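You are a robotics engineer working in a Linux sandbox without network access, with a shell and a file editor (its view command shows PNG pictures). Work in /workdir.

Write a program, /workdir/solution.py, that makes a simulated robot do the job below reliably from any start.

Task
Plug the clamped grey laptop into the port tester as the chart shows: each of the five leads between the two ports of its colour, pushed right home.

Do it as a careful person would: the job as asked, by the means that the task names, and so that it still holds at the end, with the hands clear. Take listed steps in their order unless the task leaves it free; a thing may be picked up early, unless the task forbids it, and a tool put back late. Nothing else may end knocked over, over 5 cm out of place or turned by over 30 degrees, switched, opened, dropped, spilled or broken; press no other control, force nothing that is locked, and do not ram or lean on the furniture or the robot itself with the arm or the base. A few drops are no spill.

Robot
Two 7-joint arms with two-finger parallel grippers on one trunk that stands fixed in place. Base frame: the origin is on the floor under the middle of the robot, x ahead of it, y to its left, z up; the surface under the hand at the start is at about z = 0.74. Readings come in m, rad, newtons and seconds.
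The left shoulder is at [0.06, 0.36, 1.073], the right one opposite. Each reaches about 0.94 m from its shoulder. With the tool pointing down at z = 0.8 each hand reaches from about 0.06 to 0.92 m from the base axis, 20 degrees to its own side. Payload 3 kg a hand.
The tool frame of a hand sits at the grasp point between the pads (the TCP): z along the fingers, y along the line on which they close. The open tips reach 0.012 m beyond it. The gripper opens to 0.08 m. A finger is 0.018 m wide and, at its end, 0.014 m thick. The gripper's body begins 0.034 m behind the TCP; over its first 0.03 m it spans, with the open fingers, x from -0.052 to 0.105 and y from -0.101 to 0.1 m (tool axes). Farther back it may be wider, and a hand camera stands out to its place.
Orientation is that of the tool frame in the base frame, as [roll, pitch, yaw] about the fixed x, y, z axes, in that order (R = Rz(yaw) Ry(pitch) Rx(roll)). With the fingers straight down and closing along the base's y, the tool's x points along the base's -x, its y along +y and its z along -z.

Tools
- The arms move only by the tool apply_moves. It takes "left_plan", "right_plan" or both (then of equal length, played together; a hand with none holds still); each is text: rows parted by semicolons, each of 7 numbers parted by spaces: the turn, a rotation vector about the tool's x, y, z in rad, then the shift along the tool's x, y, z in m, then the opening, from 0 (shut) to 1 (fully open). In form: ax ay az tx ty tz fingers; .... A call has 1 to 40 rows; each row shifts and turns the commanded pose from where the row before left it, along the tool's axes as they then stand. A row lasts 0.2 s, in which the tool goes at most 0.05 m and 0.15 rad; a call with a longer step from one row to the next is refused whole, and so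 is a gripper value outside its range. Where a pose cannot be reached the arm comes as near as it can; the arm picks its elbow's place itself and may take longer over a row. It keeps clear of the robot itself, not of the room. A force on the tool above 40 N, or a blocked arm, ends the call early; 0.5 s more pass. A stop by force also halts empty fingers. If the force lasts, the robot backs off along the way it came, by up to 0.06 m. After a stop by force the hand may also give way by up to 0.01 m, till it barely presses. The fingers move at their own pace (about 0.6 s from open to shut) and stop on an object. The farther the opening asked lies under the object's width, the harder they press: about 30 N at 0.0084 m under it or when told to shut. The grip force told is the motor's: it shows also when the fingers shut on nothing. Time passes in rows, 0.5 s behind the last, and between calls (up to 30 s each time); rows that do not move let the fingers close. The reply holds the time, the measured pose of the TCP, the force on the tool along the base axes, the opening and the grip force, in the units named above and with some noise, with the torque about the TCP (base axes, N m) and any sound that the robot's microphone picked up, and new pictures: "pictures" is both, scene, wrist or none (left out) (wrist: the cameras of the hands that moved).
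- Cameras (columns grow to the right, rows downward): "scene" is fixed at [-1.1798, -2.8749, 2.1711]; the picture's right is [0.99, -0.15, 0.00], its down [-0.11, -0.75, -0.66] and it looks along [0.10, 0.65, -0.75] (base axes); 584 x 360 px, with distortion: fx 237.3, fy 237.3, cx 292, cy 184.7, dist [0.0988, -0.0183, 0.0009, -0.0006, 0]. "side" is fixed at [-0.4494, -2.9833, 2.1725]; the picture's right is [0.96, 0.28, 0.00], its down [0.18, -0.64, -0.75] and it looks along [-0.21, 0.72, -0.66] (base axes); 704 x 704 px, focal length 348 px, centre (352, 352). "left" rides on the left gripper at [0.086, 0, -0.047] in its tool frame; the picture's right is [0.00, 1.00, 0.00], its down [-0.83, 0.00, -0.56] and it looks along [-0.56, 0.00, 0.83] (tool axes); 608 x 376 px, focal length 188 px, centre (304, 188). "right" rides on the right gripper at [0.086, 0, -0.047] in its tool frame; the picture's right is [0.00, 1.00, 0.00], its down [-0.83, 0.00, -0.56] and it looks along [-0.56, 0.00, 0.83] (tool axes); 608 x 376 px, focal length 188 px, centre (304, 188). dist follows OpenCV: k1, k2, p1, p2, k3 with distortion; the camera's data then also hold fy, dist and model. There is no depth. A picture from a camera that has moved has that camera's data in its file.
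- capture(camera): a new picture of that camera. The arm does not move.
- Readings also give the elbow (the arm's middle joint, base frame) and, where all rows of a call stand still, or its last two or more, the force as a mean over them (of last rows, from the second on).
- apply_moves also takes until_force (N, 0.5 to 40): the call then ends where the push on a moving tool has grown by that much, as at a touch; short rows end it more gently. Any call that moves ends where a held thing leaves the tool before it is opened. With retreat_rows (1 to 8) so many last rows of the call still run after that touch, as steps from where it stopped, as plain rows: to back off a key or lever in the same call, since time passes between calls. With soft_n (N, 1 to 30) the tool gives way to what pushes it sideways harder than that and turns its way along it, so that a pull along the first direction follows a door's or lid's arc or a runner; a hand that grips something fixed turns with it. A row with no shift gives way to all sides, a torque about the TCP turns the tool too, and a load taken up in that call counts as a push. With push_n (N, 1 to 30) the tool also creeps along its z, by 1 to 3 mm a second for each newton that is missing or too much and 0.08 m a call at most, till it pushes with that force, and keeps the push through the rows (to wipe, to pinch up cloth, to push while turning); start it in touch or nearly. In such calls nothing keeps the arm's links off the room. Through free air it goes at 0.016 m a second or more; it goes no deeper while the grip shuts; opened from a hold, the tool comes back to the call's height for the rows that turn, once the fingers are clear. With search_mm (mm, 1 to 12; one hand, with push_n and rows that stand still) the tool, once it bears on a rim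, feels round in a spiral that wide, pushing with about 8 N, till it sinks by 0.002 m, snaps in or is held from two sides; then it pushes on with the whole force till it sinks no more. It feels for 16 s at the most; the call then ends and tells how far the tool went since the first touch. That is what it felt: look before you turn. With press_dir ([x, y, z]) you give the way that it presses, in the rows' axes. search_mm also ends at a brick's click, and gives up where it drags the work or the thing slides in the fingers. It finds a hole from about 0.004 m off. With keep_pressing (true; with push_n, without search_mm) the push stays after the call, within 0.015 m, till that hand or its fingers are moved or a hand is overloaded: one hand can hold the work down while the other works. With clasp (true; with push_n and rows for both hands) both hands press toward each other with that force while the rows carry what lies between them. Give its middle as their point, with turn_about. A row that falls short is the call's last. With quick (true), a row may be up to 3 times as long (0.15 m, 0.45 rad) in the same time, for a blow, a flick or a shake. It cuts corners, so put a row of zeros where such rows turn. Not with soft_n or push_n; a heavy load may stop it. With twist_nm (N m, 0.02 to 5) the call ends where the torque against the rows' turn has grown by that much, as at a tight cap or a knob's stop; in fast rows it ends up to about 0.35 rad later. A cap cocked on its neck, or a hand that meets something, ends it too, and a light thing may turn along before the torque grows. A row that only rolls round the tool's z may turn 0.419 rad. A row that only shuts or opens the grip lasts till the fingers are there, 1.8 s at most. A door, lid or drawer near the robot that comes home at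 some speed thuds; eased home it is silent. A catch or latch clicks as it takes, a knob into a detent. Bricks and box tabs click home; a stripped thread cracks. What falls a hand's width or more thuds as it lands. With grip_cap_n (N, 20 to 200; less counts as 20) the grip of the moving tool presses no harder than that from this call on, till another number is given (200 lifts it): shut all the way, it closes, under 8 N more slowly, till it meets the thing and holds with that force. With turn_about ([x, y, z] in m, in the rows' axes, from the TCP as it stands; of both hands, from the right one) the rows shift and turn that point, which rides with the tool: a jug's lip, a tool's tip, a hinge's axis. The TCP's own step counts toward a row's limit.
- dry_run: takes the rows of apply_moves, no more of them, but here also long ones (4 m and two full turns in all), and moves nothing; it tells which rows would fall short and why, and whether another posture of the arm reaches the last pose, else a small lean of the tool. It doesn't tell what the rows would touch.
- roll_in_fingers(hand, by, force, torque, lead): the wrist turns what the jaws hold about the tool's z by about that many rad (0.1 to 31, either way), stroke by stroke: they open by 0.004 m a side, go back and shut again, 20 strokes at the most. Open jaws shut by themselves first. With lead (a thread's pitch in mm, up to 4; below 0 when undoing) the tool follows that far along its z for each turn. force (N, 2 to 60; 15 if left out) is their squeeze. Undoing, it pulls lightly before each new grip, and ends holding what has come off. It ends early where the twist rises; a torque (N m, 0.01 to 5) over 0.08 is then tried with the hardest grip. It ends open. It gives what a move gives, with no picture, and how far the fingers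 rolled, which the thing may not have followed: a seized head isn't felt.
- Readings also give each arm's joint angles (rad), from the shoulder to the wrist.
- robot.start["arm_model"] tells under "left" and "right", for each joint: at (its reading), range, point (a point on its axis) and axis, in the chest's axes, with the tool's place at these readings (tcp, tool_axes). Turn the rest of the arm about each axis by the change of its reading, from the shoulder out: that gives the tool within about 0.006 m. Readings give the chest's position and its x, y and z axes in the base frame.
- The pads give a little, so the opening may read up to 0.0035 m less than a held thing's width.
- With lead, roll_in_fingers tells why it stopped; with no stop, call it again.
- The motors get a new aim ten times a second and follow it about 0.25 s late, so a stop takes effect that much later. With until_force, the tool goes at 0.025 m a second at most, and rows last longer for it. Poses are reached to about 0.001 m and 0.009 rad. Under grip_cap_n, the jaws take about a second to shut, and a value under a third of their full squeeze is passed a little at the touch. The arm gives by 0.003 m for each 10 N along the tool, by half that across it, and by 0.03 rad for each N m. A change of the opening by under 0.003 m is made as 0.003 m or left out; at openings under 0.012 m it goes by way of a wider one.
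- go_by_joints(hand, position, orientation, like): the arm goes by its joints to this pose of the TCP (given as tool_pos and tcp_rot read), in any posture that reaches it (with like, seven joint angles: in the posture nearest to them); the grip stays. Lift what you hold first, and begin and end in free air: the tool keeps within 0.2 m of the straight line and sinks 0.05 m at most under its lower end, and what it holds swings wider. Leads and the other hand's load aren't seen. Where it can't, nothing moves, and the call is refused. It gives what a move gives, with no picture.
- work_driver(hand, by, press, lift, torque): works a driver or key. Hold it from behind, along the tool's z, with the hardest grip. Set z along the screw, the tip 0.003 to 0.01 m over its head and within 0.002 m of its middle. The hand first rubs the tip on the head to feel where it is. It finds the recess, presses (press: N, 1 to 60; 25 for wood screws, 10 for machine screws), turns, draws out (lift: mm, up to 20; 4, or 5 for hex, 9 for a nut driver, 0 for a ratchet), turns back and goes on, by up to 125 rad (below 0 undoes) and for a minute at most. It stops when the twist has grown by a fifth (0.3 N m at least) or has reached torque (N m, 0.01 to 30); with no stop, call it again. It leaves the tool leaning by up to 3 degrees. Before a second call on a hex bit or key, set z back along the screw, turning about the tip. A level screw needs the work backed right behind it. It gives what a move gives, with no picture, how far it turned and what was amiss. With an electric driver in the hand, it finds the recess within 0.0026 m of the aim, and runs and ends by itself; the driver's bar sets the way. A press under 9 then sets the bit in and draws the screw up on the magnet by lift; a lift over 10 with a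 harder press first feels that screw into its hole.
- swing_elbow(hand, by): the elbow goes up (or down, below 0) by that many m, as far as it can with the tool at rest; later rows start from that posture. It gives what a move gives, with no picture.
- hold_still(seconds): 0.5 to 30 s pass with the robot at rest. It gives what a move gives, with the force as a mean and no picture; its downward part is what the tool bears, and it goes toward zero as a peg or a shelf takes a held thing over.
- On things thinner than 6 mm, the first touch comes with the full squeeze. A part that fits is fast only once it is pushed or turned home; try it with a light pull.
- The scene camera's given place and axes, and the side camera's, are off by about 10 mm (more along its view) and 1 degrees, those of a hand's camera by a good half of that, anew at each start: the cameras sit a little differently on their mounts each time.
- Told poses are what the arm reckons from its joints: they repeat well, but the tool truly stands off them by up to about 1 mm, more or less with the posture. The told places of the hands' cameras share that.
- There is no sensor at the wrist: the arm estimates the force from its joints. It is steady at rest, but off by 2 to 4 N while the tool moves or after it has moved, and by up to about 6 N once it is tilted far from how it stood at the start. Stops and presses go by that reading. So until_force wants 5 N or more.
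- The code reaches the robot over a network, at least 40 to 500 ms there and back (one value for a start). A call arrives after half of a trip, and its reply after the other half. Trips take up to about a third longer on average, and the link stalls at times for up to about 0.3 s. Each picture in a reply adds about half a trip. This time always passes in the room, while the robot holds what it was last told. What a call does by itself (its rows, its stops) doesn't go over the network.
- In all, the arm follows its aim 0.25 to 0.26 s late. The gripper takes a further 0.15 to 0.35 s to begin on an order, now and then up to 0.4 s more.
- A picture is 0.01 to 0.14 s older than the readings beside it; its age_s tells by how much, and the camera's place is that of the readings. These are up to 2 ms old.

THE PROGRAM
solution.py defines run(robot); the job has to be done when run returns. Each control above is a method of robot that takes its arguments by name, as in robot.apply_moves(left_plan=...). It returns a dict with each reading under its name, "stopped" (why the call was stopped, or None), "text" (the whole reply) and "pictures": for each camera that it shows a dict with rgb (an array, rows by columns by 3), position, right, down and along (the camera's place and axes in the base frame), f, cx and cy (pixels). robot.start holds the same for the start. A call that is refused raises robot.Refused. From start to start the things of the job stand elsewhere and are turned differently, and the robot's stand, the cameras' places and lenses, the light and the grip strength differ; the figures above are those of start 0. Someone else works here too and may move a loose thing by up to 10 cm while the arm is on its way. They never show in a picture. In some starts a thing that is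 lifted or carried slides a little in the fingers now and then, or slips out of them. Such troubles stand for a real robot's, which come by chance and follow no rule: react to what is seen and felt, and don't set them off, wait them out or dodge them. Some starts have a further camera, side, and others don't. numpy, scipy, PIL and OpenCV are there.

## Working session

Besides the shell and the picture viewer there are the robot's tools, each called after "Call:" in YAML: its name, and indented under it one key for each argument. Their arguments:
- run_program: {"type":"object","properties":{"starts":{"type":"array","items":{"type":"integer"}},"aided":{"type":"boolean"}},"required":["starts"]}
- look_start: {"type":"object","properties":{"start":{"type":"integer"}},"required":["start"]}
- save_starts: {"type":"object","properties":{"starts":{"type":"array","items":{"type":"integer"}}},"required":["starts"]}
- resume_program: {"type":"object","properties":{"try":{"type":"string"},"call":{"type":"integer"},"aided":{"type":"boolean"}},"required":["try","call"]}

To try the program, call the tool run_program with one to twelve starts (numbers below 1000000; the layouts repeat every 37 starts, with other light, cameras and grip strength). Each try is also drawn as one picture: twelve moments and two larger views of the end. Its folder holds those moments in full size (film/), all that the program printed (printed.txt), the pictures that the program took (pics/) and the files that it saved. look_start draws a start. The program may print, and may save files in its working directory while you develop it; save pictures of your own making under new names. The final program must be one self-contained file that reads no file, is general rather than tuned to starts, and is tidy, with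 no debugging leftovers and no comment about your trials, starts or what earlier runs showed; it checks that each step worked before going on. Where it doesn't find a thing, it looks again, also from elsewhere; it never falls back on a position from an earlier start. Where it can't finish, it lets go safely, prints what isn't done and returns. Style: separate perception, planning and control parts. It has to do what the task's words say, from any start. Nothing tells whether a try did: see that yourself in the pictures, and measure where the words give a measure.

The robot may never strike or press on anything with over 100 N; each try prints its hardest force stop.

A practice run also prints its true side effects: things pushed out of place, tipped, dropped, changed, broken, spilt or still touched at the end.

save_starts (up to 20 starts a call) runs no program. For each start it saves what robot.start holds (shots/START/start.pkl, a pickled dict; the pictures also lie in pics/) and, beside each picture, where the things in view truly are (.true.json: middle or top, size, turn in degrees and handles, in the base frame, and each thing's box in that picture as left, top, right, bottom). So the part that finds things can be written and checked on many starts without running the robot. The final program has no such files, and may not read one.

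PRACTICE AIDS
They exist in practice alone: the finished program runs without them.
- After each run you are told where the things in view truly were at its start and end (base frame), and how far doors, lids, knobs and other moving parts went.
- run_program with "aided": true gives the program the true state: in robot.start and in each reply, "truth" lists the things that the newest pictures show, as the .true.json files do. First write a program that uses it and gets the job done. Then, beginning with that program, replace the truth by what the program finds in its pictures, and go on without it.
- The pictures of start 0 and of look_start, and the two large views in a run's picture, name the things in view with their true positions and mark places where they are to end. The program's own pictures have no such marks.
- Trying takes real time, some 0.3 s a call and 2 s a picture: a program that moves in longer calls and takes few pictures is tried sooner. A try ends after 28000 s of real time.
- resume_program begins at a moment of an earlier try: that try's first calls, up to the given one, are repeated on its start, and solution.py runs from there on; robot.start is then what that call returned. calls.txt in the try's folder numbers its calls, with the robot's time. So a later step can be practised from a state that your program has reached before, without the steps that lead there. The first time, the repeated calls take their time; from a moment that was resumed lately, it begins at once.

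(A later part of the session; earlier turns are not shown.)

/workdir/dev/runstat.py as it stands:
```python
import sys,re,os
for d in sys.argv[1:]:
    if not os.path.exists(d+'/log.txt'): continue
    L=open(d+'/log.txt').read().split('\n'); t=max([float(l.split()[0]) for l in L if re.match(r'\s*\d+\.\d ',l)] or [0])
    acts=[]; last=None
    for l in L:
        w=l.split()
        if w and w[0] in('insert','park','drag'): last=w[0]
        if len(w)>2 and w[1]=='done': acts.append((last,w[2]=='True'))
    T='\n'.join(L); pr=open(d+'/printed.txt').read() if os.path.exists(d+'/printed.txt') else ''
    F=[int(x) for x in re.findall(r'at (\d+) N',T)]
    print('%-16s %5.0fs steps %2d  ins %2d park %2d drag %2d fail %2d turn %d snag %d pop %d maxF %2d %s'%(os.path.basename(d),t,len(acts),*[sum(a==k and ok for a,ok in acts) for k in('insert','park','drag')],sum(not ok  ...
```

Call:
run_program:
  starts: [0,1,2,4,7,9,10,12,13,18,26,32]
  aided: true

```text
start 0: the program ran to its end; ended at 891 s after 370 calls; force stops 0; side effects: none; picture: runs/032_start0/film.png
truly, at the start (base frame, m): yellow power lead middle [0.622, 0.183, 0.743]; yellow power plug middle [0.666, 0.049, 0.745], turned -170.0 degrees; yellow power plug middle [0.628, 0.042, 0.745], turned -170.0 degrees; blue network lead middle [0.669, -0.258, 0.743]; blue network plug middle [0.671, -0.115, 0.747], turned 7.0 degrees; blue network plug middle [0.633, -0.12, 0.747], turned 7.0 degrees; red screen lead middle [0.514, 0.058, 0.743]; red screen plug middle [0.529, -0.08, 0.745], turned -180.0 degrees; red screen plug middle [0.491, -0.08, 0.745], turned -180.0 degrees; white data lead middle [0.449, -0.322, 0.743]; white data plug middle [0.498, -0.19, 0.745],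 turned -12.0 degrees; white data plug middle [0.461, -0.182, 0.745], turned -12.0 degrees; green sound lead middle [0.533, 0.234, 0.742]; green sound plug middle [0.495, 0.096, 0.745], turned 157.0 degrees; green sound plug middle [0.46, 0.111, 0.745], turned 157.0 degrees
truly, at the end (base frame, m): yellow power lead middle [0.616, 0.036, 0.763]; yellow power plug middle [0.713, 0.21, 0.792], turned -89.0 degrees; yellow power plug middle [0.714, -0.137, 0.792], turned -91.0 degrees; blue network lead middle [0.61, 0.07, 0.772]; blue network plug middle [0.716, -0.096, 0.792], turned -90.0 degrees; blue network plug middle [0.716, 0.168, 0.792], turned -89.0 degrees; red screen lead middle [0.628, -0.068, 0.77]; red screen plug middle [0.714, -0.264, 0.792], turned 90.0 degrees; red screen plug middle [0.713, 0.126, 0.792], turned 91.0 degrees; white data lead middle [0.593, -0.048, 0.769]; white data plug middle [0.713, -0.18, 0.792], turned -91.0 degrees; white data plug middle [0.713, 0.084, 0.792], turned -90.0 degrees; green sound lead middle [0.597, -0.087, 0.765]; green sound plug middle [0.717, 0.042, 0.792], turned -90.0 degrees; green sound plug middle [0.717, -0.222, 0.792], turned -90.0 degrees

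start 1: the program ran to its end; ended at 1232 s after 579 calls; force stops 0; side effects: none; picture: runs/032_start1/film.png
truly, at the start (base frame, m): yellow power lead middle [0.449, 0.113, 0.743]; yellow power plug middle [0.494, -0.011, 0.745], turned -149.0 degrees; yellow power plug middle [0.461, -0.03, 0.745], turned -149.0 degrees; blue network lead middle [0.403, -0.223, 0.745]; blue network plug middle [0.503, -0.12, 0.747], turned -35.0 degrees; blue network plug middle [0.474, -0.1, 0.747], turned -30.0 degrees; red screen lead middle [0.383, 0.167, 0.743]; red screen plug middle [0.424, 0.033, 0.745], turned -170.0 degrees; red screen plug middle [0.387, 0.026, 0.745], turned -170.0 degrees; white data lead middle [0.355, -0.226, 0.744]; white data plug middle [0.4, -0.093, 0.745], turned -17.0 degrees; port test chart middle [0.786, -0.235, 0.873], turned -90.0 degrees
truly, at the end (base frame, m): yellow power lead middle [0.465, 0.045, 0.765]; yellow power plug middle [0.563, 0.21, 0.792], turned -89.0 degrees; yellow power plug middle [0.564, -0.138, 0.792], turned -90.0 degrees; blue network lead middle [0.468, 0.028, 0.763]; blue network plug middle [0.566, -0.095, 0.792], turned -91.0 degrees; blue network plug middle [0.566, 0.168, 0.792], turned -88.0 degrees; red screen lead middle [0.476, -0.069, 0.777]; red screen plug middle [0.563, 0.126, 0.792], turned -89.0 degrees; red screen plug middle [0.563, -0.264, 0.793], turned -90.0 degrees; white data lead middle [0.445, -0.049, 0.765]; white data plug middle [0.564, -0.18, 0.792], turned -90.0 degrees; white data plug middle [0.563, 0.084, 0.791], turned -89.0 degrees; green sound lead middle [0.446, -0.09, 0.766]; green sound plug middle [0.567, 0.042, 0.792], turned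 -90.0 degrees; green sound plug middle [0.567, -0.222, 0.792], turned -90.0 degrees

start 2: the program ran to its end; ended at 1084 s after 493 calls; force stops 0; side effects: none; picture: runs/032_start2/film.png
truly, at the start (base frame, m): yellow power lead middle [0.724, 0.218, 0.743]; yellow power plug middle [0.686, 0.083, 0.745], turned 157.0 degrees; yellow power plug middle [0.651, 0.098, 0.745], turned 157.0 degrees; blue network lead middle [0.617, -0.165, 0.743]; blue network plug middle [0.627, -0.023, 0.747], turned 3.0 degrees; blue network plug middle [0.59, -0.025, 0.747], turned 3.0 degrees; red screen lead middle [0.581, 0.262, 0.743]; red screen plug middle [0.57, 0.122, 0.745], turned 168.0 degrees; red screen plug middle [0.533, 0.13, 0.745], turned 168.0 degrees; white data lead middle [0.459, -0.134, 0.743]; white data plug middle [0.521, -0.008, 0.745], turned -18.0 degrees; white data plug middle [0.485, 0.004, 0.745], turned -18.0 degrees; green sound lead middle [0.461, 0.384, 0.742]; green sound plug middle [0.477, 0.242, 0.745], turned 179.0 degrees; green sound plug middle [0.439, 0.242, 0.745], turned 179.0 degrees
truly, at the end (base frame, m): yellow power lead middle [0.615, 0.187, 0.769]; yellow power plug middle [0.713, 0.36, 0.792], turned 166.0 degrees; yellow power plug middle [0.714, 0.012, 0.792], turned -91.0 degrees; blue network lead middle [0.596, 0.181, 0.767]; blue network plug middle [0.716, 0.055, 0.792], turned -91.0 degrees; blue network plug middle [0.716, 0.318, 0.792], turned -89.0 degrees; red screen lead middle [0.637, 0.09, 0.771]; red screen plug middle [0.713, 0.276, 0.792], turned -88.0 degrees; red screen plug middle [0.713, -0.113, 0.791], turned -93.0 degrees; white data lead middle [0.593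, 0.092, 0.77]; white data plug middle [0.713, -0.03, 0.792], turned -90.0 degrees; white data plug middle [0.713, 0.234, 0.792], turned -90.0 degrees; green sound lead middle [0.598, 0.065, 0.768]; green sound plug middle [0.717, 0.192, 0.792], turned -90.0 degrees; green sound plug middle [0.717, -0.072, 0.792], turned -91.0 degrees

start 4: the program ran to its end; ended at 1074 s after 437 calls; force stops 0; side effects: none; picture: runs/032_start4/film.png
truly, at the start (base frame, m): yellow power lead middle [0.559, 0.262, 0.743]; yellow power plug middle [0.551, 0.119, 0.745], turned 147.0 degrees; yellow power plug middle [0.519, 0.14, 0.745], turned 147.0 degrees; blue network lead middle [0.487, -0.092, 0.744]; blue network plug middle [0.575, 0.021, 0.747], turned -27.0 degrees; blue network plug middle [0.542, 0.039, 0.747], turned -31.0 degrees; red screen lead middle [0.46, 0.25, 0.743]; red screen plug middle [0.46, 0.11, 0.745], turned 172.0 degrees; red screen plug middle [0.422, 0.115, 0.745], turned 172.0 degrees; white data lead middle [0.475, -0.164, 0.744]; white data plug middle [0.454, -0.028, 0.745], turned 18.0 degrees; white data plug middle [0.415, -0.034, 0.745], turned 16.0 degrees; green sound lead middle [0.387, 0.285, 0.742]; green sound plug middle [0.376, 0.143, 0.745], turned 168.0 degrees; green sound plug middle [0.339, 0.15, 0.745], turned 168.0 degrees; port test chart middle [0.835, -0.131, 0.873], turned -91.0 degrees
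truly, at the end (base frame, m): yellow power lead middle [0.514, 0.131, 0.769]; yellow power plug middle [0.614, 0.31, 0.792], turned -89.0 degrees; yellow power plug middle [0.614, -0.038, 0.792], turned -90.0 degrees; blue network lead middle [0.524, 0.096, 0.766]; blue network plug middle [0.616, 0.004, 0.792], turned -90.0 degrees; blue network plug middle [0.616, 0.268, 0.792], turned -89.0 degrees; red screen lead middle [0.531, 0.034, 0.765]; red screen plug middle [0.613, 0.226, 0.792], turned -89.0 degrees; red screen plug middle [0.613, -0.163, 0.792], turned -92.0 degrees; white data lead middle [0.513, 0.056, 0.777]; white data plug middle [0.613, -0.079, 0.792], turned -91.0 degrees; white data plug middle [0.613, 0.184, 0.792], turned -90.0 degrees; green sound lead middle [0.495, 0.016, 0.769]; green sound plug middle [0.617, 0.142, 0.792], turned -90.0 degrees; green sound plug middle [0.617, -0.122, 0.792], turned -90.0 degrees

start 7: the program ran to its end; ended at 952 s after 374 calls; force stops 0; side effects: none; picture: runs/032_start7/film.png
truly, at the start (base frame, m): yellow power lead middle [0.572, 0.288, 0.743]; yellow power plug middle [0.625, 0.157, 0.745], turned -164.0 degrees; yellow power plug middle [0.59, 0.15, 0.746], turned -174.0 degrees; blue network lead middle [0.487, -0.179, 0.745]; blue network plug middle [0.592, -0.079, 0.747], turned -31.0 degrees; blue network plug middle [0.548, -0.051, 0.747], turned -41.0 degrees; red screen lead middle [0.533, 0.202, 0.743]; red screen plug middle [0.531, 0.062, 0.745], turned 172.0 degrees; red screen plug middle [0.493, 0.067, 0.745], turned 172.0 degrees; white data lead middle [0.509, -0.145, 0.743]; white data plug middle [0.484, -0.006, 0.745], turned 18.0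 degrees; white data plug middle [0.448, -0.018, 0.745], turned 16.0 degrees; green sound lead middle [0.438, 0.275, 0.742]; green sound plug middle [0.455, 0.133, 0.745], turned 179.0 degrees; green sound plug middle [0.417, 0.134, 0.745], turned 179.0 degrees; port test chart middle [0.894, -0.174, 0.873], turned -91.0 degrees
truly, at the end (base frame, m): yellow power lead middle [0.565, 0.088, 0.766]; yellow power plug middle [0.664, 0.26, 0.792], turned -90.0 degrees; yellow power plug middle [0.663, -0.088, 0.792], turned -91.0 degrees; blue network lead middle [0.545, 0.085, 0.764]; blue network plug middle [0.666, -0.046, 0.792], turned -90.0 degrees; blue network plug middle [0.666, 0.218, 0.792], turned -89.0 degrees; red screen lead middle [0.574, -0.015, 0.778]; red screen plug middle [0.663, 0.176, 0.792], turned -89.0 degrees; red screen plug middle [0.662, -0.214, 0.793], turned -90.0 degrees; white data lead middle [0.545, 0.004, 0.765]; white data plug middle [0.663, -0.129, 0.792], turned -93.0 degrees; white data plug middle [0.663, 0.134, 0.792], turned -90.0 degrees; green sound lead middle [0.546, -0.04, 0.766]; green sound plug middle [0.667, 0.092, 0.792], turned -90.0 degrees; green sound plug middle [0.667, -0.172, 0.792], turned -90.0 degrees
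The left arm keeps its posture: it found no way there; nothing moved

start 9: the program ran to its end; ended at 1303 s after 546 calls; force stops 1, the hardest at 64 N; side effects: none; picture: runs/032_start9/film.png
truly, at the start (base frame, m): yellow power lead middle [0.687, 0.237, 0.743]; yellow power plug middle [0.685, 0.096, 0.745], turned 143.0 degrees; yellow power plug middle [0.654, 0.119, 0.745], turned 143.0 degrees; blue network lead middle [0.658, -0.283, 0.743]; blue network plug middle [0.635, -0.143, 0.747], turned 17.0 degrees; blue network plug middle [0.599, -0.154, 0.747], turned 17.0 degrees; red screen lead middle [0.612, 0.079, 0.743]; red screen plug middle [0.625, -0.063, 0.745], turned 156.0 degrees; red screen plug middle [0.591, -0.048, 0.745], turned 156.0 degrees; white data lead middle [0.465, -0.209, 0.743]; white data plug middle [0.518, -0.079, 0.745], turned -15.0 degrees; white data plug middle [0.482, -0.069, 0.745], turned -14.0 degrees; green sound lead middle [0.415, 0.224, 0.742]; green sound plug middle [0.475, 0.094, 0.745], turned -162.0 degrees; green sound plug middle [0.439, 0.083, 0.745], turned -162.0 degrees
truly, at the end (base frame, m): yellow power lead middle [0.617, 0.027, 0.765]; yellow power plug middle [0.714, 0.21, 0.792], turned -90.0 degrees; yellow power plug middle [0.714, -0.138, 0.792], turned -91.0 degrees; blue network lead middle [0.595, 0.034, 0.766]; blue network plug middle [0.716, -0.096, 0.792], turned -91.0 degrees; blue network plug middle [0.716, 0.168, 0.792], turned -89.0 degrees; red screen lead middle [0.631, -0.071, 0.767]; red screen plug middle [0.713, 0.125, 0.792], turned -89.0 degrees; red screen plug middle [0.713, -0.263, 0.792], turned -92.0 degrees; white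 data lead middle [0.596, -0.05, 0.765]; white data plug middle [0.713, -0.18, 0.792], turned -90.0 degrees; white data plug middle [0.713, 0.083, 0.792], turned -88.0 degrees; green sound lead middle [0.595, -0.09, 0.769]; green sound plug middle [0.717, 0.042, 0.792], turned -90.0 degrees; green sound plug middle [0.717, -0.222, 0.792], turned -121.0 degrees

start 10: the program ran to its end; ended at 1841 s after 806 calls; force stops 1, the hardest at 41 N; side effects: none; picture: runs/032_start10/film.png
truly, at the start (base frame, m): yellow power lead middle [0.605, 0.137, 0.743]; yellow power plug middle [0.686, 0.02, 0.745], turned -153.0 degrees; yellow power plug middle [0.651, 0.005, 0.745], turned -153.0 degrees; blue network lead middle [0.581, -0.279, 0.745]; blue network plug middle [0.682, -0.171, 0.747], turned -28.0 degrees; blue network plug middle [0.641, -0.156, 0.747], turned -44.0 degrees; red screen lead middle [0.518, 0.166, 0.743]; red screen plug middle [0.575, 0.036, 0.745], turned -167.0 degrees; red screen plug middle [0.538, 0.03, 0.745], turned -173.0 degrees; white data lead middle [0.582, -0.205, 0.743]; white data plug middle [0.586, -0.062, 0.745], turned 10.0 degrees; white data plug middle [0.549, -0.071, 0.745], turned 0.0 degrees; green sound lead middle [0.478, 0.062, 0.742]; green sound plug middle [0.478, -0.084, 0.745], turned 159.0 degrees; green sound plug middle [0.442, -0.07, 0.745], turned 159.0 degrees
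truly, at the end (base frame, m): yellow power lead middle [0.663, 0.007, 0.772]; yellow power plug middle [0.713, 0.21, 0.791], turned -88.0 degrees; yellow power plug middle [0.714, -0.138, 0.792], turned -90.0 degrees; blue network lead middle [0.656, 0.069, 0.775]; blue network plug middle [0.716, -0.096, 0.792], turned 90.0 degrees; blue network plug middle [0.716, 0.168, 0.792], turned 91.0 degrees; red screen lead middle [0.631, -0.068, 0.768]; red screen plug middle [0.713, 0.126, 0.792], turned -89.0 degrees; red screen plug middle [0.713, -0.263, 0.792], turned -91.0 degrees; white data lead middle [0.666, -0.06, 0.785]; white data plug middle [0.713, -0.18, 0.791], turned -90.0 degrees; white data plug middle [0.712, 0.084, 0.792], turned -89.0 degrees; green sound lead middle [0.597, -0.091, 0.769]; green sound plug middle [0.717, 0.042, 0.792], turned -90.0 degrees; green sound plug middle [0.717, -0.222, 0.792], turned -90.0 degrees

start 12: the program ran to its end; ended at 1272 s after 592 calls; force stops 0; side effects: none; picture: runs/032_start12/film.png
truly, at the start (base frame, m): yellow power lead middle [0.686, 0.209, 0.743]; yellow power plug middle [0.728, 0.075, 0.745], turned -170.0 degrees; yellow power plug middle [0.69, 0.069, 0.745], turned -170.0 degrees; blue network lead middle [0.718, -0.194, 0.743]; blue network plug middle [0.74, -0.051, 0.747], turned 21.0 degrees; blue network plug middle [0.704, -0.064, 0.747], turned 21.0 degrees; red screen lead middle [0.621, 0.241, 0.743]; red screen plug middle [0.645, 0.102, 0.745], turned -178.0 degrees; red screen plug middle [0.607, 0.101, 0.745], turned -178.0 degrees; white data lead middle [0.607, -0.116, 0.743]; white data plug middle [0.632, 0.022, 0.745], turned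 -2.0 degrees; white data plug middle [0.594, 0.024, 0.745], turned -2.0 degrees; green sound lead middle [0.542, 0.23, 0.742]; green sound plug middle [0.573, 0.091, 0.745], turned -175.0 degrees; green sound plug middle [0.535, 0.087, 0.745], turned -175.0 degrees
truly, at the end (base frame, m): yellow power lead middle [0.693, 0.146, 0.77]; yellow power plug middle [0.764, 0.31, 0.792], turned -89.0 degrees; yellow power plug middle [0.764, -0.038, 0.792], turned -90.0 degrees; blue network lead middle [0.752, 0.167, 0.773]; blue network plug middle [0.766, 0.005, 0.792], turned -92.0 degrees; blue network plug middle [0.766, 0.268, 0.792], turned -90.0 degrees; red screen lead middle [0.71, 0.049, 0.788]; red screen plug middle [0.763, 0.226, 0.792], turned 91.0 degrees; red screen plug middle [0.763, -0.163, 0.792], turned -92.0 degrees; white data lead middle [0.686, 0.044, 0.767]; white data plug middle [0.763, -0.08, 0.792], turned -90.0 degrees; white data plug middle [0.763, 0.183, 0.791], turned -87.0 degrees; green sound lead middle [0.646, 0.01, 0.768]; green sound plug middle [0.767, 0.142, 0.792], turned -90.0 degrees; green sound plug middle [0.767, -0.122, 0.792], turned -90.0 degrees

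start 13: the program ran to its end; ended at 1399 s after 664 calls; force stops 0; side effects: none; picture: runs/032_start13/film.png
truly, at the start (base frame, m): yellow power lead middle [0.581, 0.169, 0.743]; yellow power plug middle [0.662, 0.053, 0.745], turned -153.0 degrees; yellow power plug middle [0.628, 0.036, 0.745], turned -153.0 degrees; blue network lead middle [0.694, -0.125, 0.794]; blue network plug middle [0.683, -0.014, 0.747], turned 29.0 degrees; blue network plug middle [0.65, -0.032, 0.747], turned 29.0 degrees; red screen lead middle [0.452, 0.191, 0.743]; red screen plug middle [0.513, 0.065, 0.745], turned -162.0 degrees; red screen plug middle [0.476, 0.053, 0.745], turned -162.0 degrees; white data lead middle [0.547, -0.3, 0.743]; white data plug middle [0.492, -0.171, 0.745], turned 31.0 degrees; white data plug middle [0.459, -0.19, 0.745], turned 31.0 degrees; green sound lead middle [0.494, 0.133, 0.744]; green sound plug middle [0.564, 0.011, 0.745], turned -157.0 degrees; green sound plug middle [0.529, -0.004, 0.745], turned -157.0 degrees; port test chart middle [0.885, -0.235, 0.873], turned -91.0 degrees
truly, at the end (base frame, m): yellow power lead middle [0.579, 0.017, 0.771]; yellow power plug middle [0.663, 0.21, 0.791], turned -89.0 degrees; yellow power plug middle [0.663, -0.137, 0.792], turned -92.0 degrees; blue network lead middle [0.553, 0.018, 0.771]; blue network plug middle [0.667, -0.096, 0.792], turned -90.0 degrees; blue network plug middle [0.666, 0.168, 0.792], turned 92.0 degrees; red screen lead middle [0.573, -0.068, 0.77]; red screen plug middle [0.663, 0.125, 0.791], turned -86.0 degrees; red screen plug middle [0.663, -0.263, 0.792], turned -91.0 degrees; white data lead middle [0.556,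 -0.017, 0.767]; white data plug middle [0.663, -0.179, 0.792], turned -91.0 degrees; white data plug middle [0.663, 0.085, 0.792], turned -91.0 degrees; green sound lead middle [0.561, -0.059, 0.765]; green sound plug middle [0.667, 0.042, 0.792], turned -90.0 degrees; green sound plug middle [0.667, -0.222, 0.792], turned -90.0 degrees

start 18: the program ran to its end; ended at 831 s after 416 calls; force stops 1, the hardest at 46 N; side effects: none; picture: runs/032_start18/film.png
truly, at the start (base frame, m): yellow power lead middle [0.772, 0.175, 0.786]; yellow power plug middle [0.71, 0.064, 0.745], turned 143.0 degrees; yellow power plug middle [0.68, 0.087, 0.745], turned 143.0 degrees; blue network lead middle [0.747, -0.194, 0.743]; blue network plug middle [0.701, -0.059, 0.747], turned 26.0 degrees; blue network plug middle [0.667, -0.076, 0.747], turned 26.0 degrees; red screen lead middle [0.625, 0.301, 0.743]; red screen plug middle [0.646, 0.162, 0.745], turned -179.0 degrees; red screen plug middle [0.608, 0.161, 0.745], turned -179.0 degrees; white data lead middle [0.517, -0.049, 0.743]; white data plug middle [0.579, 0.078, 0.745], turned -18.0 degrees; white data plug middle [0.543, 0.089, 0.745], turned -18.0 degrees; green sound lead middle [0.52, 0.311, 0.742]; green sound plug middle [0.532, 0.168, 0.745], turned 177.0 degrees; green sound plug middle [0.494, 0.17, 0.745], turned 177.0 degrees
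truly, at the end (base frame, m): yellow power lead middle [0.66, 0.186, 0.767]; yellow power plug middle [0.764, 0.36, 0.792], turned -90.0 degrees; yellow power plug middle [0.764, 0.012, 0.792], turned -90.0 degrees; blue network lead middle [0.644, 0.186, 0.767]; blue network plug middle [0.766, 0.054, 0.793], turned -90.0 degrees; blue network plug middle [0.766, 0.318, 0.792], turned -89.0 degrees; red screen lead middle [0.681, 0.08, 0.767]; red screen plug middle [0.763, 0.276, 0.792], turned -88.0 degrees; red screen plug middle [0.763, -0.114, 0.792], turned -90.0 degrees; white data lead middle [0.644, 0.102, 0.765]; white data plug middle [0.763, -0.029, 0.792], turned -93.0 degrees; white data plug middle [0.763, 0.234, 0.792], turned -89.0 degrees; green sound lead middle [0.646, 0.06, 0.766]; green sound plug middle [0.767, 0.192, 0.792], turned -90.0 degrees; green sound plug middle [0.767, -0.072, 0.792], turned -90.0 degrees

start 26: the program ran to its end; ended at 1173 s after 540 calls; force stops 0; side effects: none; picture: runs/032_start26/film.png
truly, at the start (base frame, m): yellow power lead middle [0.668, 0.208, 0.743]; yellow power plug middle [0.666, 0.067, 0.745], turned 171.0 degrees; yellow power plug middle [0.628, 0.073, 0.745], turned 171.0 degrees; blue network lead middle [0.741, -0.107, 0.794]; blue network plug middle [0.711, 0.008, 0.747], turned 32.0 degrees; blue network plug middle [0.679, -0.012, 0.748], turned 32.0 degrees; red screen lead middle [0.617, 0.052, 0.743]; red screen plug middle [0.66, -0.082, 0.745], turned 161.0 degrees; red screen plug middle [0.624, -0.069, 0.745], turned 161.0 degrees; white data lead middle [0.575, -0.276, 0.743]; white data plug middle [0.541, -0.14, 0.745], turned 22.0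 degrees; white data plug middle [0.506, -0.154, 0.745], turned 22.0 degrees; green sound lead middle [0.566, 0.142, 0.744]; green sound plug middle [0.583, 0.001, 0.745], turned 145.0 degrees; green sound plug middle [0.552, 0.022, 0.745], turned 145.0 degrees
truly, at the end (base frame, m): yellow power lead middle [0.614, 0.036, 0.768]; yellow power plug middle [0.714, 0.21, 0.792], turned -89.0 degrees; yellow power plug middle [0.714, -0.138, 0.792], turned -90.0 degrees; blue network lead middle [0.621, -0.014, 0.767]; blue network plug middle [0.716, -0.096, 0.792], turned -88.0 degrees; blue network plug middle [0.716, 0.168, 0.792], turned -89.0 degrees; red screen lead middle [0.66, -0.067, 0.776]; red screen plug middle [0.713, -0.263, 0.792], turned -91.0 degrees; red screen plug middle [0.713, 0.126, 0.792], turned -89.0 degrees; white data lead middle [0.613, -0.047, 0.769]; white data plug middle [0.713, -0.18, 0.793], turned 90.0 degrees; white data plug middle [0.713, 0.084, 0.792], turned 91.0 degrees; green sound lead middle [0.601, -0.083, 0.762]; green sound plug middle [0.717, 0.042, 0.792], turned -90.0 degrees; green sound plug middle [0.717, -0.221, 0.792], turned -91.0 degrees

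start 32: the program ran to its end; ended at 1252 s after 601 calls; force stops 0; side effects: none; picture: runs/032_start32/film.png
truly, at the start (base frame, m): yellow power lead middle [0.457, 0.131, 0.746]; yellow power plug middle [0.567, 0.034, 0.746], turned -132.0 degrees; yellow power plug middle [0.527, 0.018, 0.747], turned -136.0 degrees; blue network lead middle [0.723, -0.083, 0.806]; blue network plug middle [0.649, -0.009, 0.747], turned 34.0 degrees; blue network plug middle [0.617, -0.03, 0.747], turned 34.0 degrees; red screen lead middle [0.525, 0.067, 0.743]; red screen plug middle [0.463, -0.058, 0.745], turned 147.0 degrees; red screen plug middle [0.431, -0.038, 0.745], turned 145.0 degrees; white data lead middle [0.466, -0.27, 0.743]; white data plug middle [0.461, -0.13, 0.745], turned 10.0 degrees; green sound lead middle [0.398, 0.246, 0.743]; port test chart middle [0.847, -0.225, 0.873], turned -90.0 degrees
truly, at the end (base frame, m): yellow power lead middle [0.518, 0.038, 0.764]; yellow power plug middle [0.614, 0.21, 0.792], turned -89.0 degrees; yellow power plug middle [0.613, -0.137, 0.792], turned -93.0 degrees; blue network lead middle [0.702, 0.119, 0.813]; blue network plug middle [0.649, 0.012, 0.762], turned 12.0 degrees; blue network plug middle [0.616, 0.168, 0.792], turned -91.0 degrees; red screen lead middle [0.555, -0.07, 0.782]; red screen plug middle [0.613, 0.126, 0.792], turned -89.0 degrees; red screen plug middle [0.613, -0.263, 0.792], turned 89.0 degrees; white data lead middle [0.515, -0.047, 0.772]; white data plug middle [0.613, 0.084, 0.792], turned -89.0 degrees; white data plug middle [0.613, -0.179, 0.793], turned -91.0 degrees; green sound lead middle [0.498, -0.092, 0.765]; green sound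 plug middle [0.617, 0.042, 0.792], turned -90.0 degrees; green sound plug middle [0.617, -0.222, 0.792], turned -90.0 degrees
Not done: the blue lead is not in the tester.
```

```bash
cd /workdir; python3 dev/runstat.py runs/032_start* 2>&1 | cut -c1-200; grep -h gaps runs/032_start*/log.txt | cut -c1-150 | head -50; grep -h ELB runs/032_start*/log.txt | head
```

```text
032_start0         870s steps 14  ins 10 park  1 drag  3 fail  0 turn 0 snag 0 pop 0 maxF  0 
032_start1        1214s steps 22  ins 10 park  1 drag  8 fail  3 turn 0 snag 2 pop 0 maxF  0 
032_start10       1822s steps 31  ins 10 park  2 drag  5 fail 14 turn 2 snag 3 pop 0 maxF 41 
032_start12       1255s steps 14  ins 10 park  0 drag  3 fail  1 turn 11 snag 0 pop 0 maxF  0 
032_start13       1380s steps 23  ins 11 park  1 drag  3 fail  8 turn 5 snag 5 pop 1 maxF  0 
032_start18        814s steps 16  ins 10 park  1 drag  4 fail  1 turn 0 snag 0 pop 0 maxF 46 
032_start2        1065s steps 17  ins 10 park  1 drag  4 fail  2 turn 5 snag 0 pop 0 maxF  0 
032_start26       1154s steps 19  ins 10 park  4 drag  3 fail  2 turn 6 snag 0 pop 0 maxF  0 
032_start32       1232s steps 16  ins  9 park  1 drag  4 fail  2 turn 4 snag 0 pop 0 maxF  0 NOT DONE
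032_start4        1054s steps 15  ins 10 park  1 drag  1 fail  3 turn 1 snag 0 pop 0 maxF  0 
032_start7         931s steps 14  ins 10 park  0 drag  4 fail  0 turn 0 snag 0 pop 0 maxF  0 
032_start9        1282s steps 22  ins 10 park  1 drag  6 fail  5 turn 2 snag 0 pop 0 maxF 64 
 870.4 gaps usual -2.3 y -2.2 (-0.0) b -2.5 (-0.6) r -2.3 (-0.2) w -2.3 (-0.7) g -2.0 (-0.3)
 870.4 gaps usual -2.5 y -2.4 (-1.9) b -3.5 (-1.5) r -2.5 (-1.8) w -1.9 (-1.4) g -2.5 (-0.8)
1172.4 gaps usual 0 y 0.1 (0.0) b -0.1 (-0.6) r 0.1 (-0.2) w -0.8 (-0.8) g 0.3 (-0.5)
1172.4 gaps usual -2.6 y -2.8 (-2.4) b -3.0 (-2.0) r -2.5 (-1.0) w -1.4 (-1.7) g -2.6 (-1.1)
1213.8 gaps usual -0.5 y -0.3 (0.0) b -0.5 (-0.6) r -0.5 (-0.2) w -0.6 (-0.8) g -0.3 (-0.5)
1213.8 gaps usual -2.5 y -2.6 (-2.4) b -2.9 (-2.0) r -2.3 (-1.0) w -1.5 (-2.7) g -2.5 (-1.1)
1791.9 gaps usual -1.2 y -1.6 (-0.2) b -1.2 (-0.9) r -1.5 (-0.7) w -1.0 (-0.4) g -1.2 (-1.1)
1791.9 gaps usual -2 y -2.0 (-0.7) b -2.3 (-0.2) r -1.5 (0.3) w 3.3 (2.8) g -2.0 (0.3)
1822.0 gaps usual -1.3 y -1.3 (-0.2) b -1.1 (-0.9) r -1.4 (-0.7) w -1.4 (-0.4) g -1.0 (-1.1)
1822.0 gaps usual -2.2 y -2.4 (-0.7) b -2.3 (-0.2) r -1.8 (0.3) w -1.6 (-0.2) g -2.2 (0.3)
1254.8 gaps usual -2.9 y -2.9 (-2.1) b -2.9 (-1.8) r -2.9 (-1.5) w -3.1 (-2.1) g -2.6 (-1.8)
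1254.8 gaps usual -2.3 y -2.6 (-1.4) b -3.8 (-1.2) r -1.9 (0.6) w -1.6 (-0.5) g -2.3 (0.3)
 813.4 gaps usual -1.1 y -1.1 (0.2) r -1.3 (-0.4) g -1.2 (-0.9)
 813.4 gaps usual -2.1 y -2.2 (0.1) r -1.8 (0.6) g -2.2 (0.4)
1379.8 gaps usual -1.5 y -1.7 (0.2) b -1.5 (-0.6) r -1.1 (-0.4) w -1.9 (-1.1) g -1.4 (-0.9)
1379.8 gaps usual -1.9 y -1.9 (0.1) b -2.7 (-1.5) r -1.7 (0.6) w -1.2 (-0.2) g -2.1 (0.4)
 813.6 gaps usual 0.5 y 1.4 (-2.4) b 1.1 (-1.8) r 0.8 (-1.2) w 0.5 (-1.6) g 0.3 (-1.0)
 813.6 gaps usual -2.7 y -2.9 (-2.3) b -3.4 (-2.1) r -2.3 (-0.6) w -1.9 (-1.6) g -2.7 (-0.8)
1065.3 gaps usual -2.7 y -2.3 (0.0) b -2.7 (-0.8) r -2.5 (-0.7) w -2.7 (-1.5) g -2.7 (-1.4)
1065.3 gaps usual -1.3 y -1.3 (-0.0) b -2.0 (0.4) r -0.8 (1.2) w -0.7 (0.5) g -1.8 (1.1)
1154.5 gaps usual -2.1 y -2.2 (-0.3) b -2.2 (-0.0) r -2.1 (0.2) w -1.5 (-0.5) g -1.5 (-0.3)
1154.5 gaps usual -1.7 y -2.0 (0.1) b -1.3 (0.7) r -1.7 (0.8) w -1.3 (0.5) g -1.9 (0.9)
1070.5 gaps usual -2 y -2.0 (-1.6) b -2.4 (-1.4) r -2.0 (-1.1) w -1.7 (-1.9) g -1.7 (-1.6)
1070.5 gaps usual -1.4 y -1.8 (-0.5) r -1.4 (-1.4) w -1.0 (-1.3) g -1.5 (-1.1)
1153.3 gaps usual -2 y -2.0 (-1.6) b -2.6 (-1.4) r -2.1 (-1.1) w -1.7 (-1.9) g -2.0 (-1.6)
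1153.3 gaps usual -1.6 y -1.9 (-0.5) r -1.5 (-1.4) w -1.0 (-1.3) g -1.7 (-1.1)
1053.5 gaps usual -1.4 y -1.1 (-0.9) b -1.5 (-0.5) r -1.4 (-0.1) w -1.7 (-0.7) g -1.4 (-0.3)
1053.5 gaps usual -2.3 y -2.6 (-2.5) b -2.6 (-2.0) r -2.1 (-1.5) w -1.6 (-2.0) g -2.3 (-1.5)
 930.7 gaps usual -1.5 y -1.1 (-1.8) b -1.5 (-1.4) r -1.5 (-1.0) w -1.4 (-1.6) g -1.5 (-1.2)
 930.7 gaps usual -2.9 y -3.1 (0.5) b -3.9 (-0.1) r -2.4 (2.0) w -2.2 (0.2) g -2.9 (0.9)
1282.1 gaps usual -0.2 y -0.2 (-1.1) b -0.5 (-0.4) r -0.2 (0.3) w -1.0 (-0.0) g -0.1 (0.7)
1282.1 gaps usual -1.7 y -1.7 (-0.2) b -2.1 (0.9) r -1.7 (-0.9) w -1.0 (-0.3) g -1.6 (-0.4)
 369.6 ELB 0.464 carry [0.43 0.17 0.8 ] -1.9
 377.5 ELB 0.466 let_go [0.43 0.17 0.8 ] -1.9
 385.8 ELB 0.54 rises_freely [0.42 0.17 0.98] -1.9
 441.4 ELB 0.455 carry [0.51 0.35 0.78] -1.5
 442.7 ELB 0.457 lay_down [0.51 0.35 0.77] -1.5
 445.2 ELB 0.46 lay_down [0.51 0.35 0.76] -1.5
```

```bash
cd /workdir; cat dev/brief.py; python3 dev/brief.py runs/032_start32 | cut -c1-220
```

```text
import sys,re
# one line per step; usage: brief.py [-b] dirs   (-b: only steps with trouble)
args=sys.argv[1:]; bad='-b' in args; short='-l' not in args; args=[a for a in args if a[0]!='-']
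def tr(l,port=True):
    m=re.search(r'\{v(\d+) hand (\S+) (\S+) p(\S+)(?: port (\S+) (\S+) (\S+))? ext(\S+)\}',l)
    if not m: return ''
    g=m.groups()
    return '(%s,%s p%s%s%s)'%(g[1],g[2],g[3],' e'+g[7] if abs(int(g[7]))>1 else '',' @%.0f,%.0f,%.0f'%tuple(map(float,g[4:7])) if g[4] and port else '')
for f in args:
    print('==',f); out=''; lines=[]
    for l in open(f+'/log.txt'):
        w=l.split()
        if len(w)<2: continue
        if w[1]=='STEP': lines.append(out); out='%2s v%s n%d'%(w[2],w[4],len(w)-5)
        elif w[0] in('insert','park','drag'): out+=' %s %s %s %s %s h%s y%s t%s c%s'%(w[0][:4],w[1][:3],w[2],w[3][0],re.sub(r'\s+',' ',re.search(r'\[.*\]',l).group().replace('0.','.')),w[w.index('head')+1],w[w.index('yaw')+1],w[w.index('tilt')+1][-2:],'%.1f'%float(w[-1]))
        elif w[1]=='close': out+=' q%.2f'%float(w[3])
        elif w[1]=='down':
            z=float(re.search(r'\[(.*)\]',l).group(1).split()[2])
            if z>3: out+=' H%.0f'%z
        elif w[1]=='grip': out+=' g%.1f'%(float(w[2])*1000)+tr(l)
        elif w[1]=='carried': out+=' c%.1f'%(float(w[2])*1000)+tr(l,False)
        elif w[1] in('search','firm','behind','rock','regrip'): out+=' '+w[1][:4]+('!' if 'SNAP' in l else tr(l))
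        elif w[1]=='SNAG': out+=' <SNAG %s %s>'%(w[3],re.search(r'\[.*\]',l).group())
        elif w[1]=='STOP': out+=' <STOP %s %s>'%(w[2],(re.search(r'at \d+ N|blocked.{0,40}|left the|slip\w*',l) or re.search(r'hand\):.{0,50}',l)).group())
        elif w[1]=='caught': out+=' caught'+re.search(r'\[(.*?)\]',l).group(0)
        elif w[1] in('nose','turned'): out+=' %s%.1f/%.1f'%(w[1][0].upper(),float(w[2])*1000,float(w[3])*1000)+(tr(l) if w[1]=='turned' else '')
        elif w[1]=='laid': out+=' laid%.1f'%(float(w[2])*1000)
        elif w[1]=='done': out+=(' OK' if w[2]=='True' else ' FAIL')+(' POP' if 'pop' in l else '')+(' ELBOW'+w[-1] if float(w[-1])>0.44 else '')
        elif w[1]=='port': out+=' <port %s %s>'%(w[2],w[3]) if float(w[3])<0.8 else ''
        elif w[1] in('opening','calibrated','ELB') or w[1]=='restored' and 'True None' in l: pass
        else: out+=' <'+' '.join(w[1:])[:130]+'>'
    lines.append(out)
    for o in lines:
        if not re.search(r' (OK|FAIL)|<',o): continue
        if short: o=re.sub(r'\(-?\d+,-?\d+ (p\S+?)(?: e\d+)?( @\S+?)?\)',r'(\1\2)',o).replace('(p0)',''); o=re.sub(r' (laid|c)\d+\.\d(?=[ (])(\(.*?\))?(?= (sear|OK))','',o); o=re.sub(r'( [NT]\d+\.\d/\d+\.\d(\(.*?\))?)+',' TURN',o)
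        if o and not(bad and o.endswith('OK') and not re.search(r'caught| N\d|<',o)): print(o)
== runs/032_start32
 1 v18 n10 inse blu L r [-.009 -.004] h122 y86 t15 c2.4 q0.98 g14.4(p-10) sear! OK
 3 v32 n9 inse yel L l [-.06 .062] h-42 y-15 t15 c9.5 q0.97 g11.2(p-1) sear! OK
 5 v46 n8 inse yel T r [-.098 .044] h-38 y-38 t0 c0.4 q0.88 g11.2(p-3) sear! OK
 7 v60 n7 inse blu T l [-.042 .195] h-153 y-144 t0 c1.3 q0.43 FAIL
 9 v71 n6 drag red T r [-.197 -.011] h-125 y54 t0 c16.5 g2.6 OK
11 v82 n6 inse red T r [-.234 -.001] h-79 y-62 t0 c14.0 q0.94 g20.2 sear(p-5 @-3,2,3) TURN sear! OK
13 v104 n5 inse red L r [-.15 -.075] h95 y73 t0 c3.4 q0.97 g26.3 FAIL
15 v116 n5 park red L r [-.16 -.071] h95 y77 t0 c3.8 q0.96 g20.4 OK
17 v128 n5 inse red L l [-.168 -.042] h57 y57 t0 c0.2 q0.97 g20.2(p-6) sear! OK
19 v142 n4 inse gre T l [-.278 .141] h-100 y-100 t.3 c15.2 q0.96 g9.0 sear! OK
21 v156 n3 drag gre L l [-.14 .098] h42 y36 t0 c3.2 g3.0(p-1) OK
23 v167 n3 inse gre L l [-.223 .034] h59 y59 t0 c0.0 q0.97 g9.2 sear! OK
25 v181 n2 drag whi T r [-.188 -.103] h105 y108 t0 c18.7 g3.0 OK
27 v192 n2 inse whi L l [-.247 -.151] h46 y46 t0 c15.6 q0.93 g16.3(p-1) sear! OK
29 v206 n1 drag whi T l [-.211 -.109] h85 y-29 t0 c4.8 g3.1 OK
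31 v217 n1 inse whi T r [-.211 -.116] h-15 y22 t0 c3.0 q0.93 g16.3(p1) sear! OK
33 v231 n0 <gaps usual -2 y -2.0 (-1.6) b -2.4 (-1.4) r -2.0 (-1.1) w -1.7 (-1.9) g -1.7 (-1.6)> <gaps usual -1.4 y -1.8 (-0.5) r -1.4 (-1.4) w -1.0 (-1.3) g -1.5 (-1.1)> <shed left 1> <shed right -1>
35 v243 n0 <gaps usual -2 y -2.0 (-1.6) b -2.6 (-1.4) r -2.1 (-1.1) w -1.7 (-1.9) g -2.0 (-1.6)> <gaps usual -1.6 y -1.9 (-0.5) r -1.5 (-1.4) w -1.0 (-1.3) g -1.7 (-1.1)> <shed left 1> <shed right -1>
```

```bash
cd /workdir; cat dev/mont.py; python3 dev/mont.py runs/032_start32 3 0.8 v10 v11 v15 v24 v25 v28 v52 v53 v56 v221 v222 v227; sed -n 1,22p runs/032_start32/log.txt | cut -c1-200
```

```text
import sys,cv2,numpy as np
# usage: mont.py dir cols scale file...
d=sys.argv[1]; cols=int(sys.argv[2]); s=float(sys.argv[3]); ims=[]
for f in sys.argv[4:]:
    name=f
    if f[0]=='v' and f[1:].isdigit(): f='v%03d.png'%int(f[1:])
    if f[0]=='m' and f[1:].isdigit(): f='map%02d.png'%int(f[1:])
    im=cv2.imread(d+'/'+f)
    if f[0]=='v': im=im[::-1,::-1].copy(); im=np.clip(im*1.4,0,255).astype(np.uint8)
    im=cv2.resize(im,None,fx=s,fy=s,interpolation=cv2.INTER_CUBIC if s>1 else cv2.INTER_AREA)
    cv2.putText(im,name,(5,im.shape[0]-8),0,0.6,(255,255,0),2); ims.append(im)
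h=max(i.shape[0] for i in ims); w=max(i.shape[1] for i in ims); rows=-(-len(ims)//cols)
out=np.zeros((rows*h,cols*w,3),np.uint8)
for k,i in enumerate(ims): out[k//cols*h:k//cols*h+i.shape[0],k%cols*w:k%cols*w+i.shape[1]]=i
cv2.imwrite('/workdir/view/a.png',out)
  14.7 calibrated left 22 [0.6259 0.1255 0.7903] -0.006069 [0.0002 0.0028 -0.0056 0.0105 0.0101 -0.0049]
  14.7 calibrated right 22 [0.6262 -0.1812 0.7913] -0.007112 [0.0031 -0.0042 0.0029 -0.0018 -0.0026 0.0146]
  19.9 restored right [0.4 0.2 -0.1 2.3 0.1 1 0.3] True None
  24.3 STEP 1 pic 18 y0.94 y0.92 b0.97 b0.94 r0.95 r0.95 w0.94 w0.91 g0.99 g0.97 
     insert blue L right at [-0.009 -0.004] head 122 pitch 0 z 13 yaw 86 tilt 0.15 open 0.079 cost 2.26 2.44
  32.6 close up 0.9849 [0.3 1.4 0]
  37.4 down [-0 0.2 1.1] None 0.6
  39.3 grip 0.0144 [-0.4 0.7 0.7] pitch -8 {v19 hand 8 -5 p-10 ext8}
  53.6 carried 0.0143 None {v20 hand 7 -5 p-1 port -36.6 0.4 1.7 ext1}
  59.9 search [-1.7 0.2 -0.1] SNAP {v21 hand 7 -5 p-2 port 1.4 0.4 1.7 ext1}
  70.2 done True {} elbow 0.3561
  74.4 restored right [0.5 0.2 -0.2 2.3 0.2 1 0.2] True None
  78.8 STEP 2 pic 28 y0.94 y0.92 b0.97 r0.95 r0.95 w0.94 w0.91 g0.98 g0.96 
     insert yellow T left at [-0.1 0.046] head -46 pitch -7 z 12 yaw -37 tilt 0 open 0.026 cost 1.62 10.62
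  87.8 STEP 3 pic 32 y0.94 y0.92 b0.97 r0.95 r0.95 w0.93 w0.90 g0.98 g0.98 
     insert yellow L left at [-0.06 0.062] head -42 pitch 0 z 13 yaw -15 tilt 0.15 open 0.034 cost 0.54 9.54
  97.4 close up 0.9706 [0 0 0]
 102.3 down [-0.2 -0.8 1.1] None 1.8
 103.8 grip 0.0112 [-0.2 -0.8 1.1] pitch 0 {v33 hand 4 -8 p-1 ext1}
 116.8 carried 0.0111 None {v34 hand 4 -9 p-1 port -36.4 0.4 0.7 ext1}
 123.8 search [-1.3 -0.3 0.6] SNAP {v35 hand 5 -8 p-2 port 1.6 0.4 2.7 ext2}
 134.3 done True {} elbow 0.337
```

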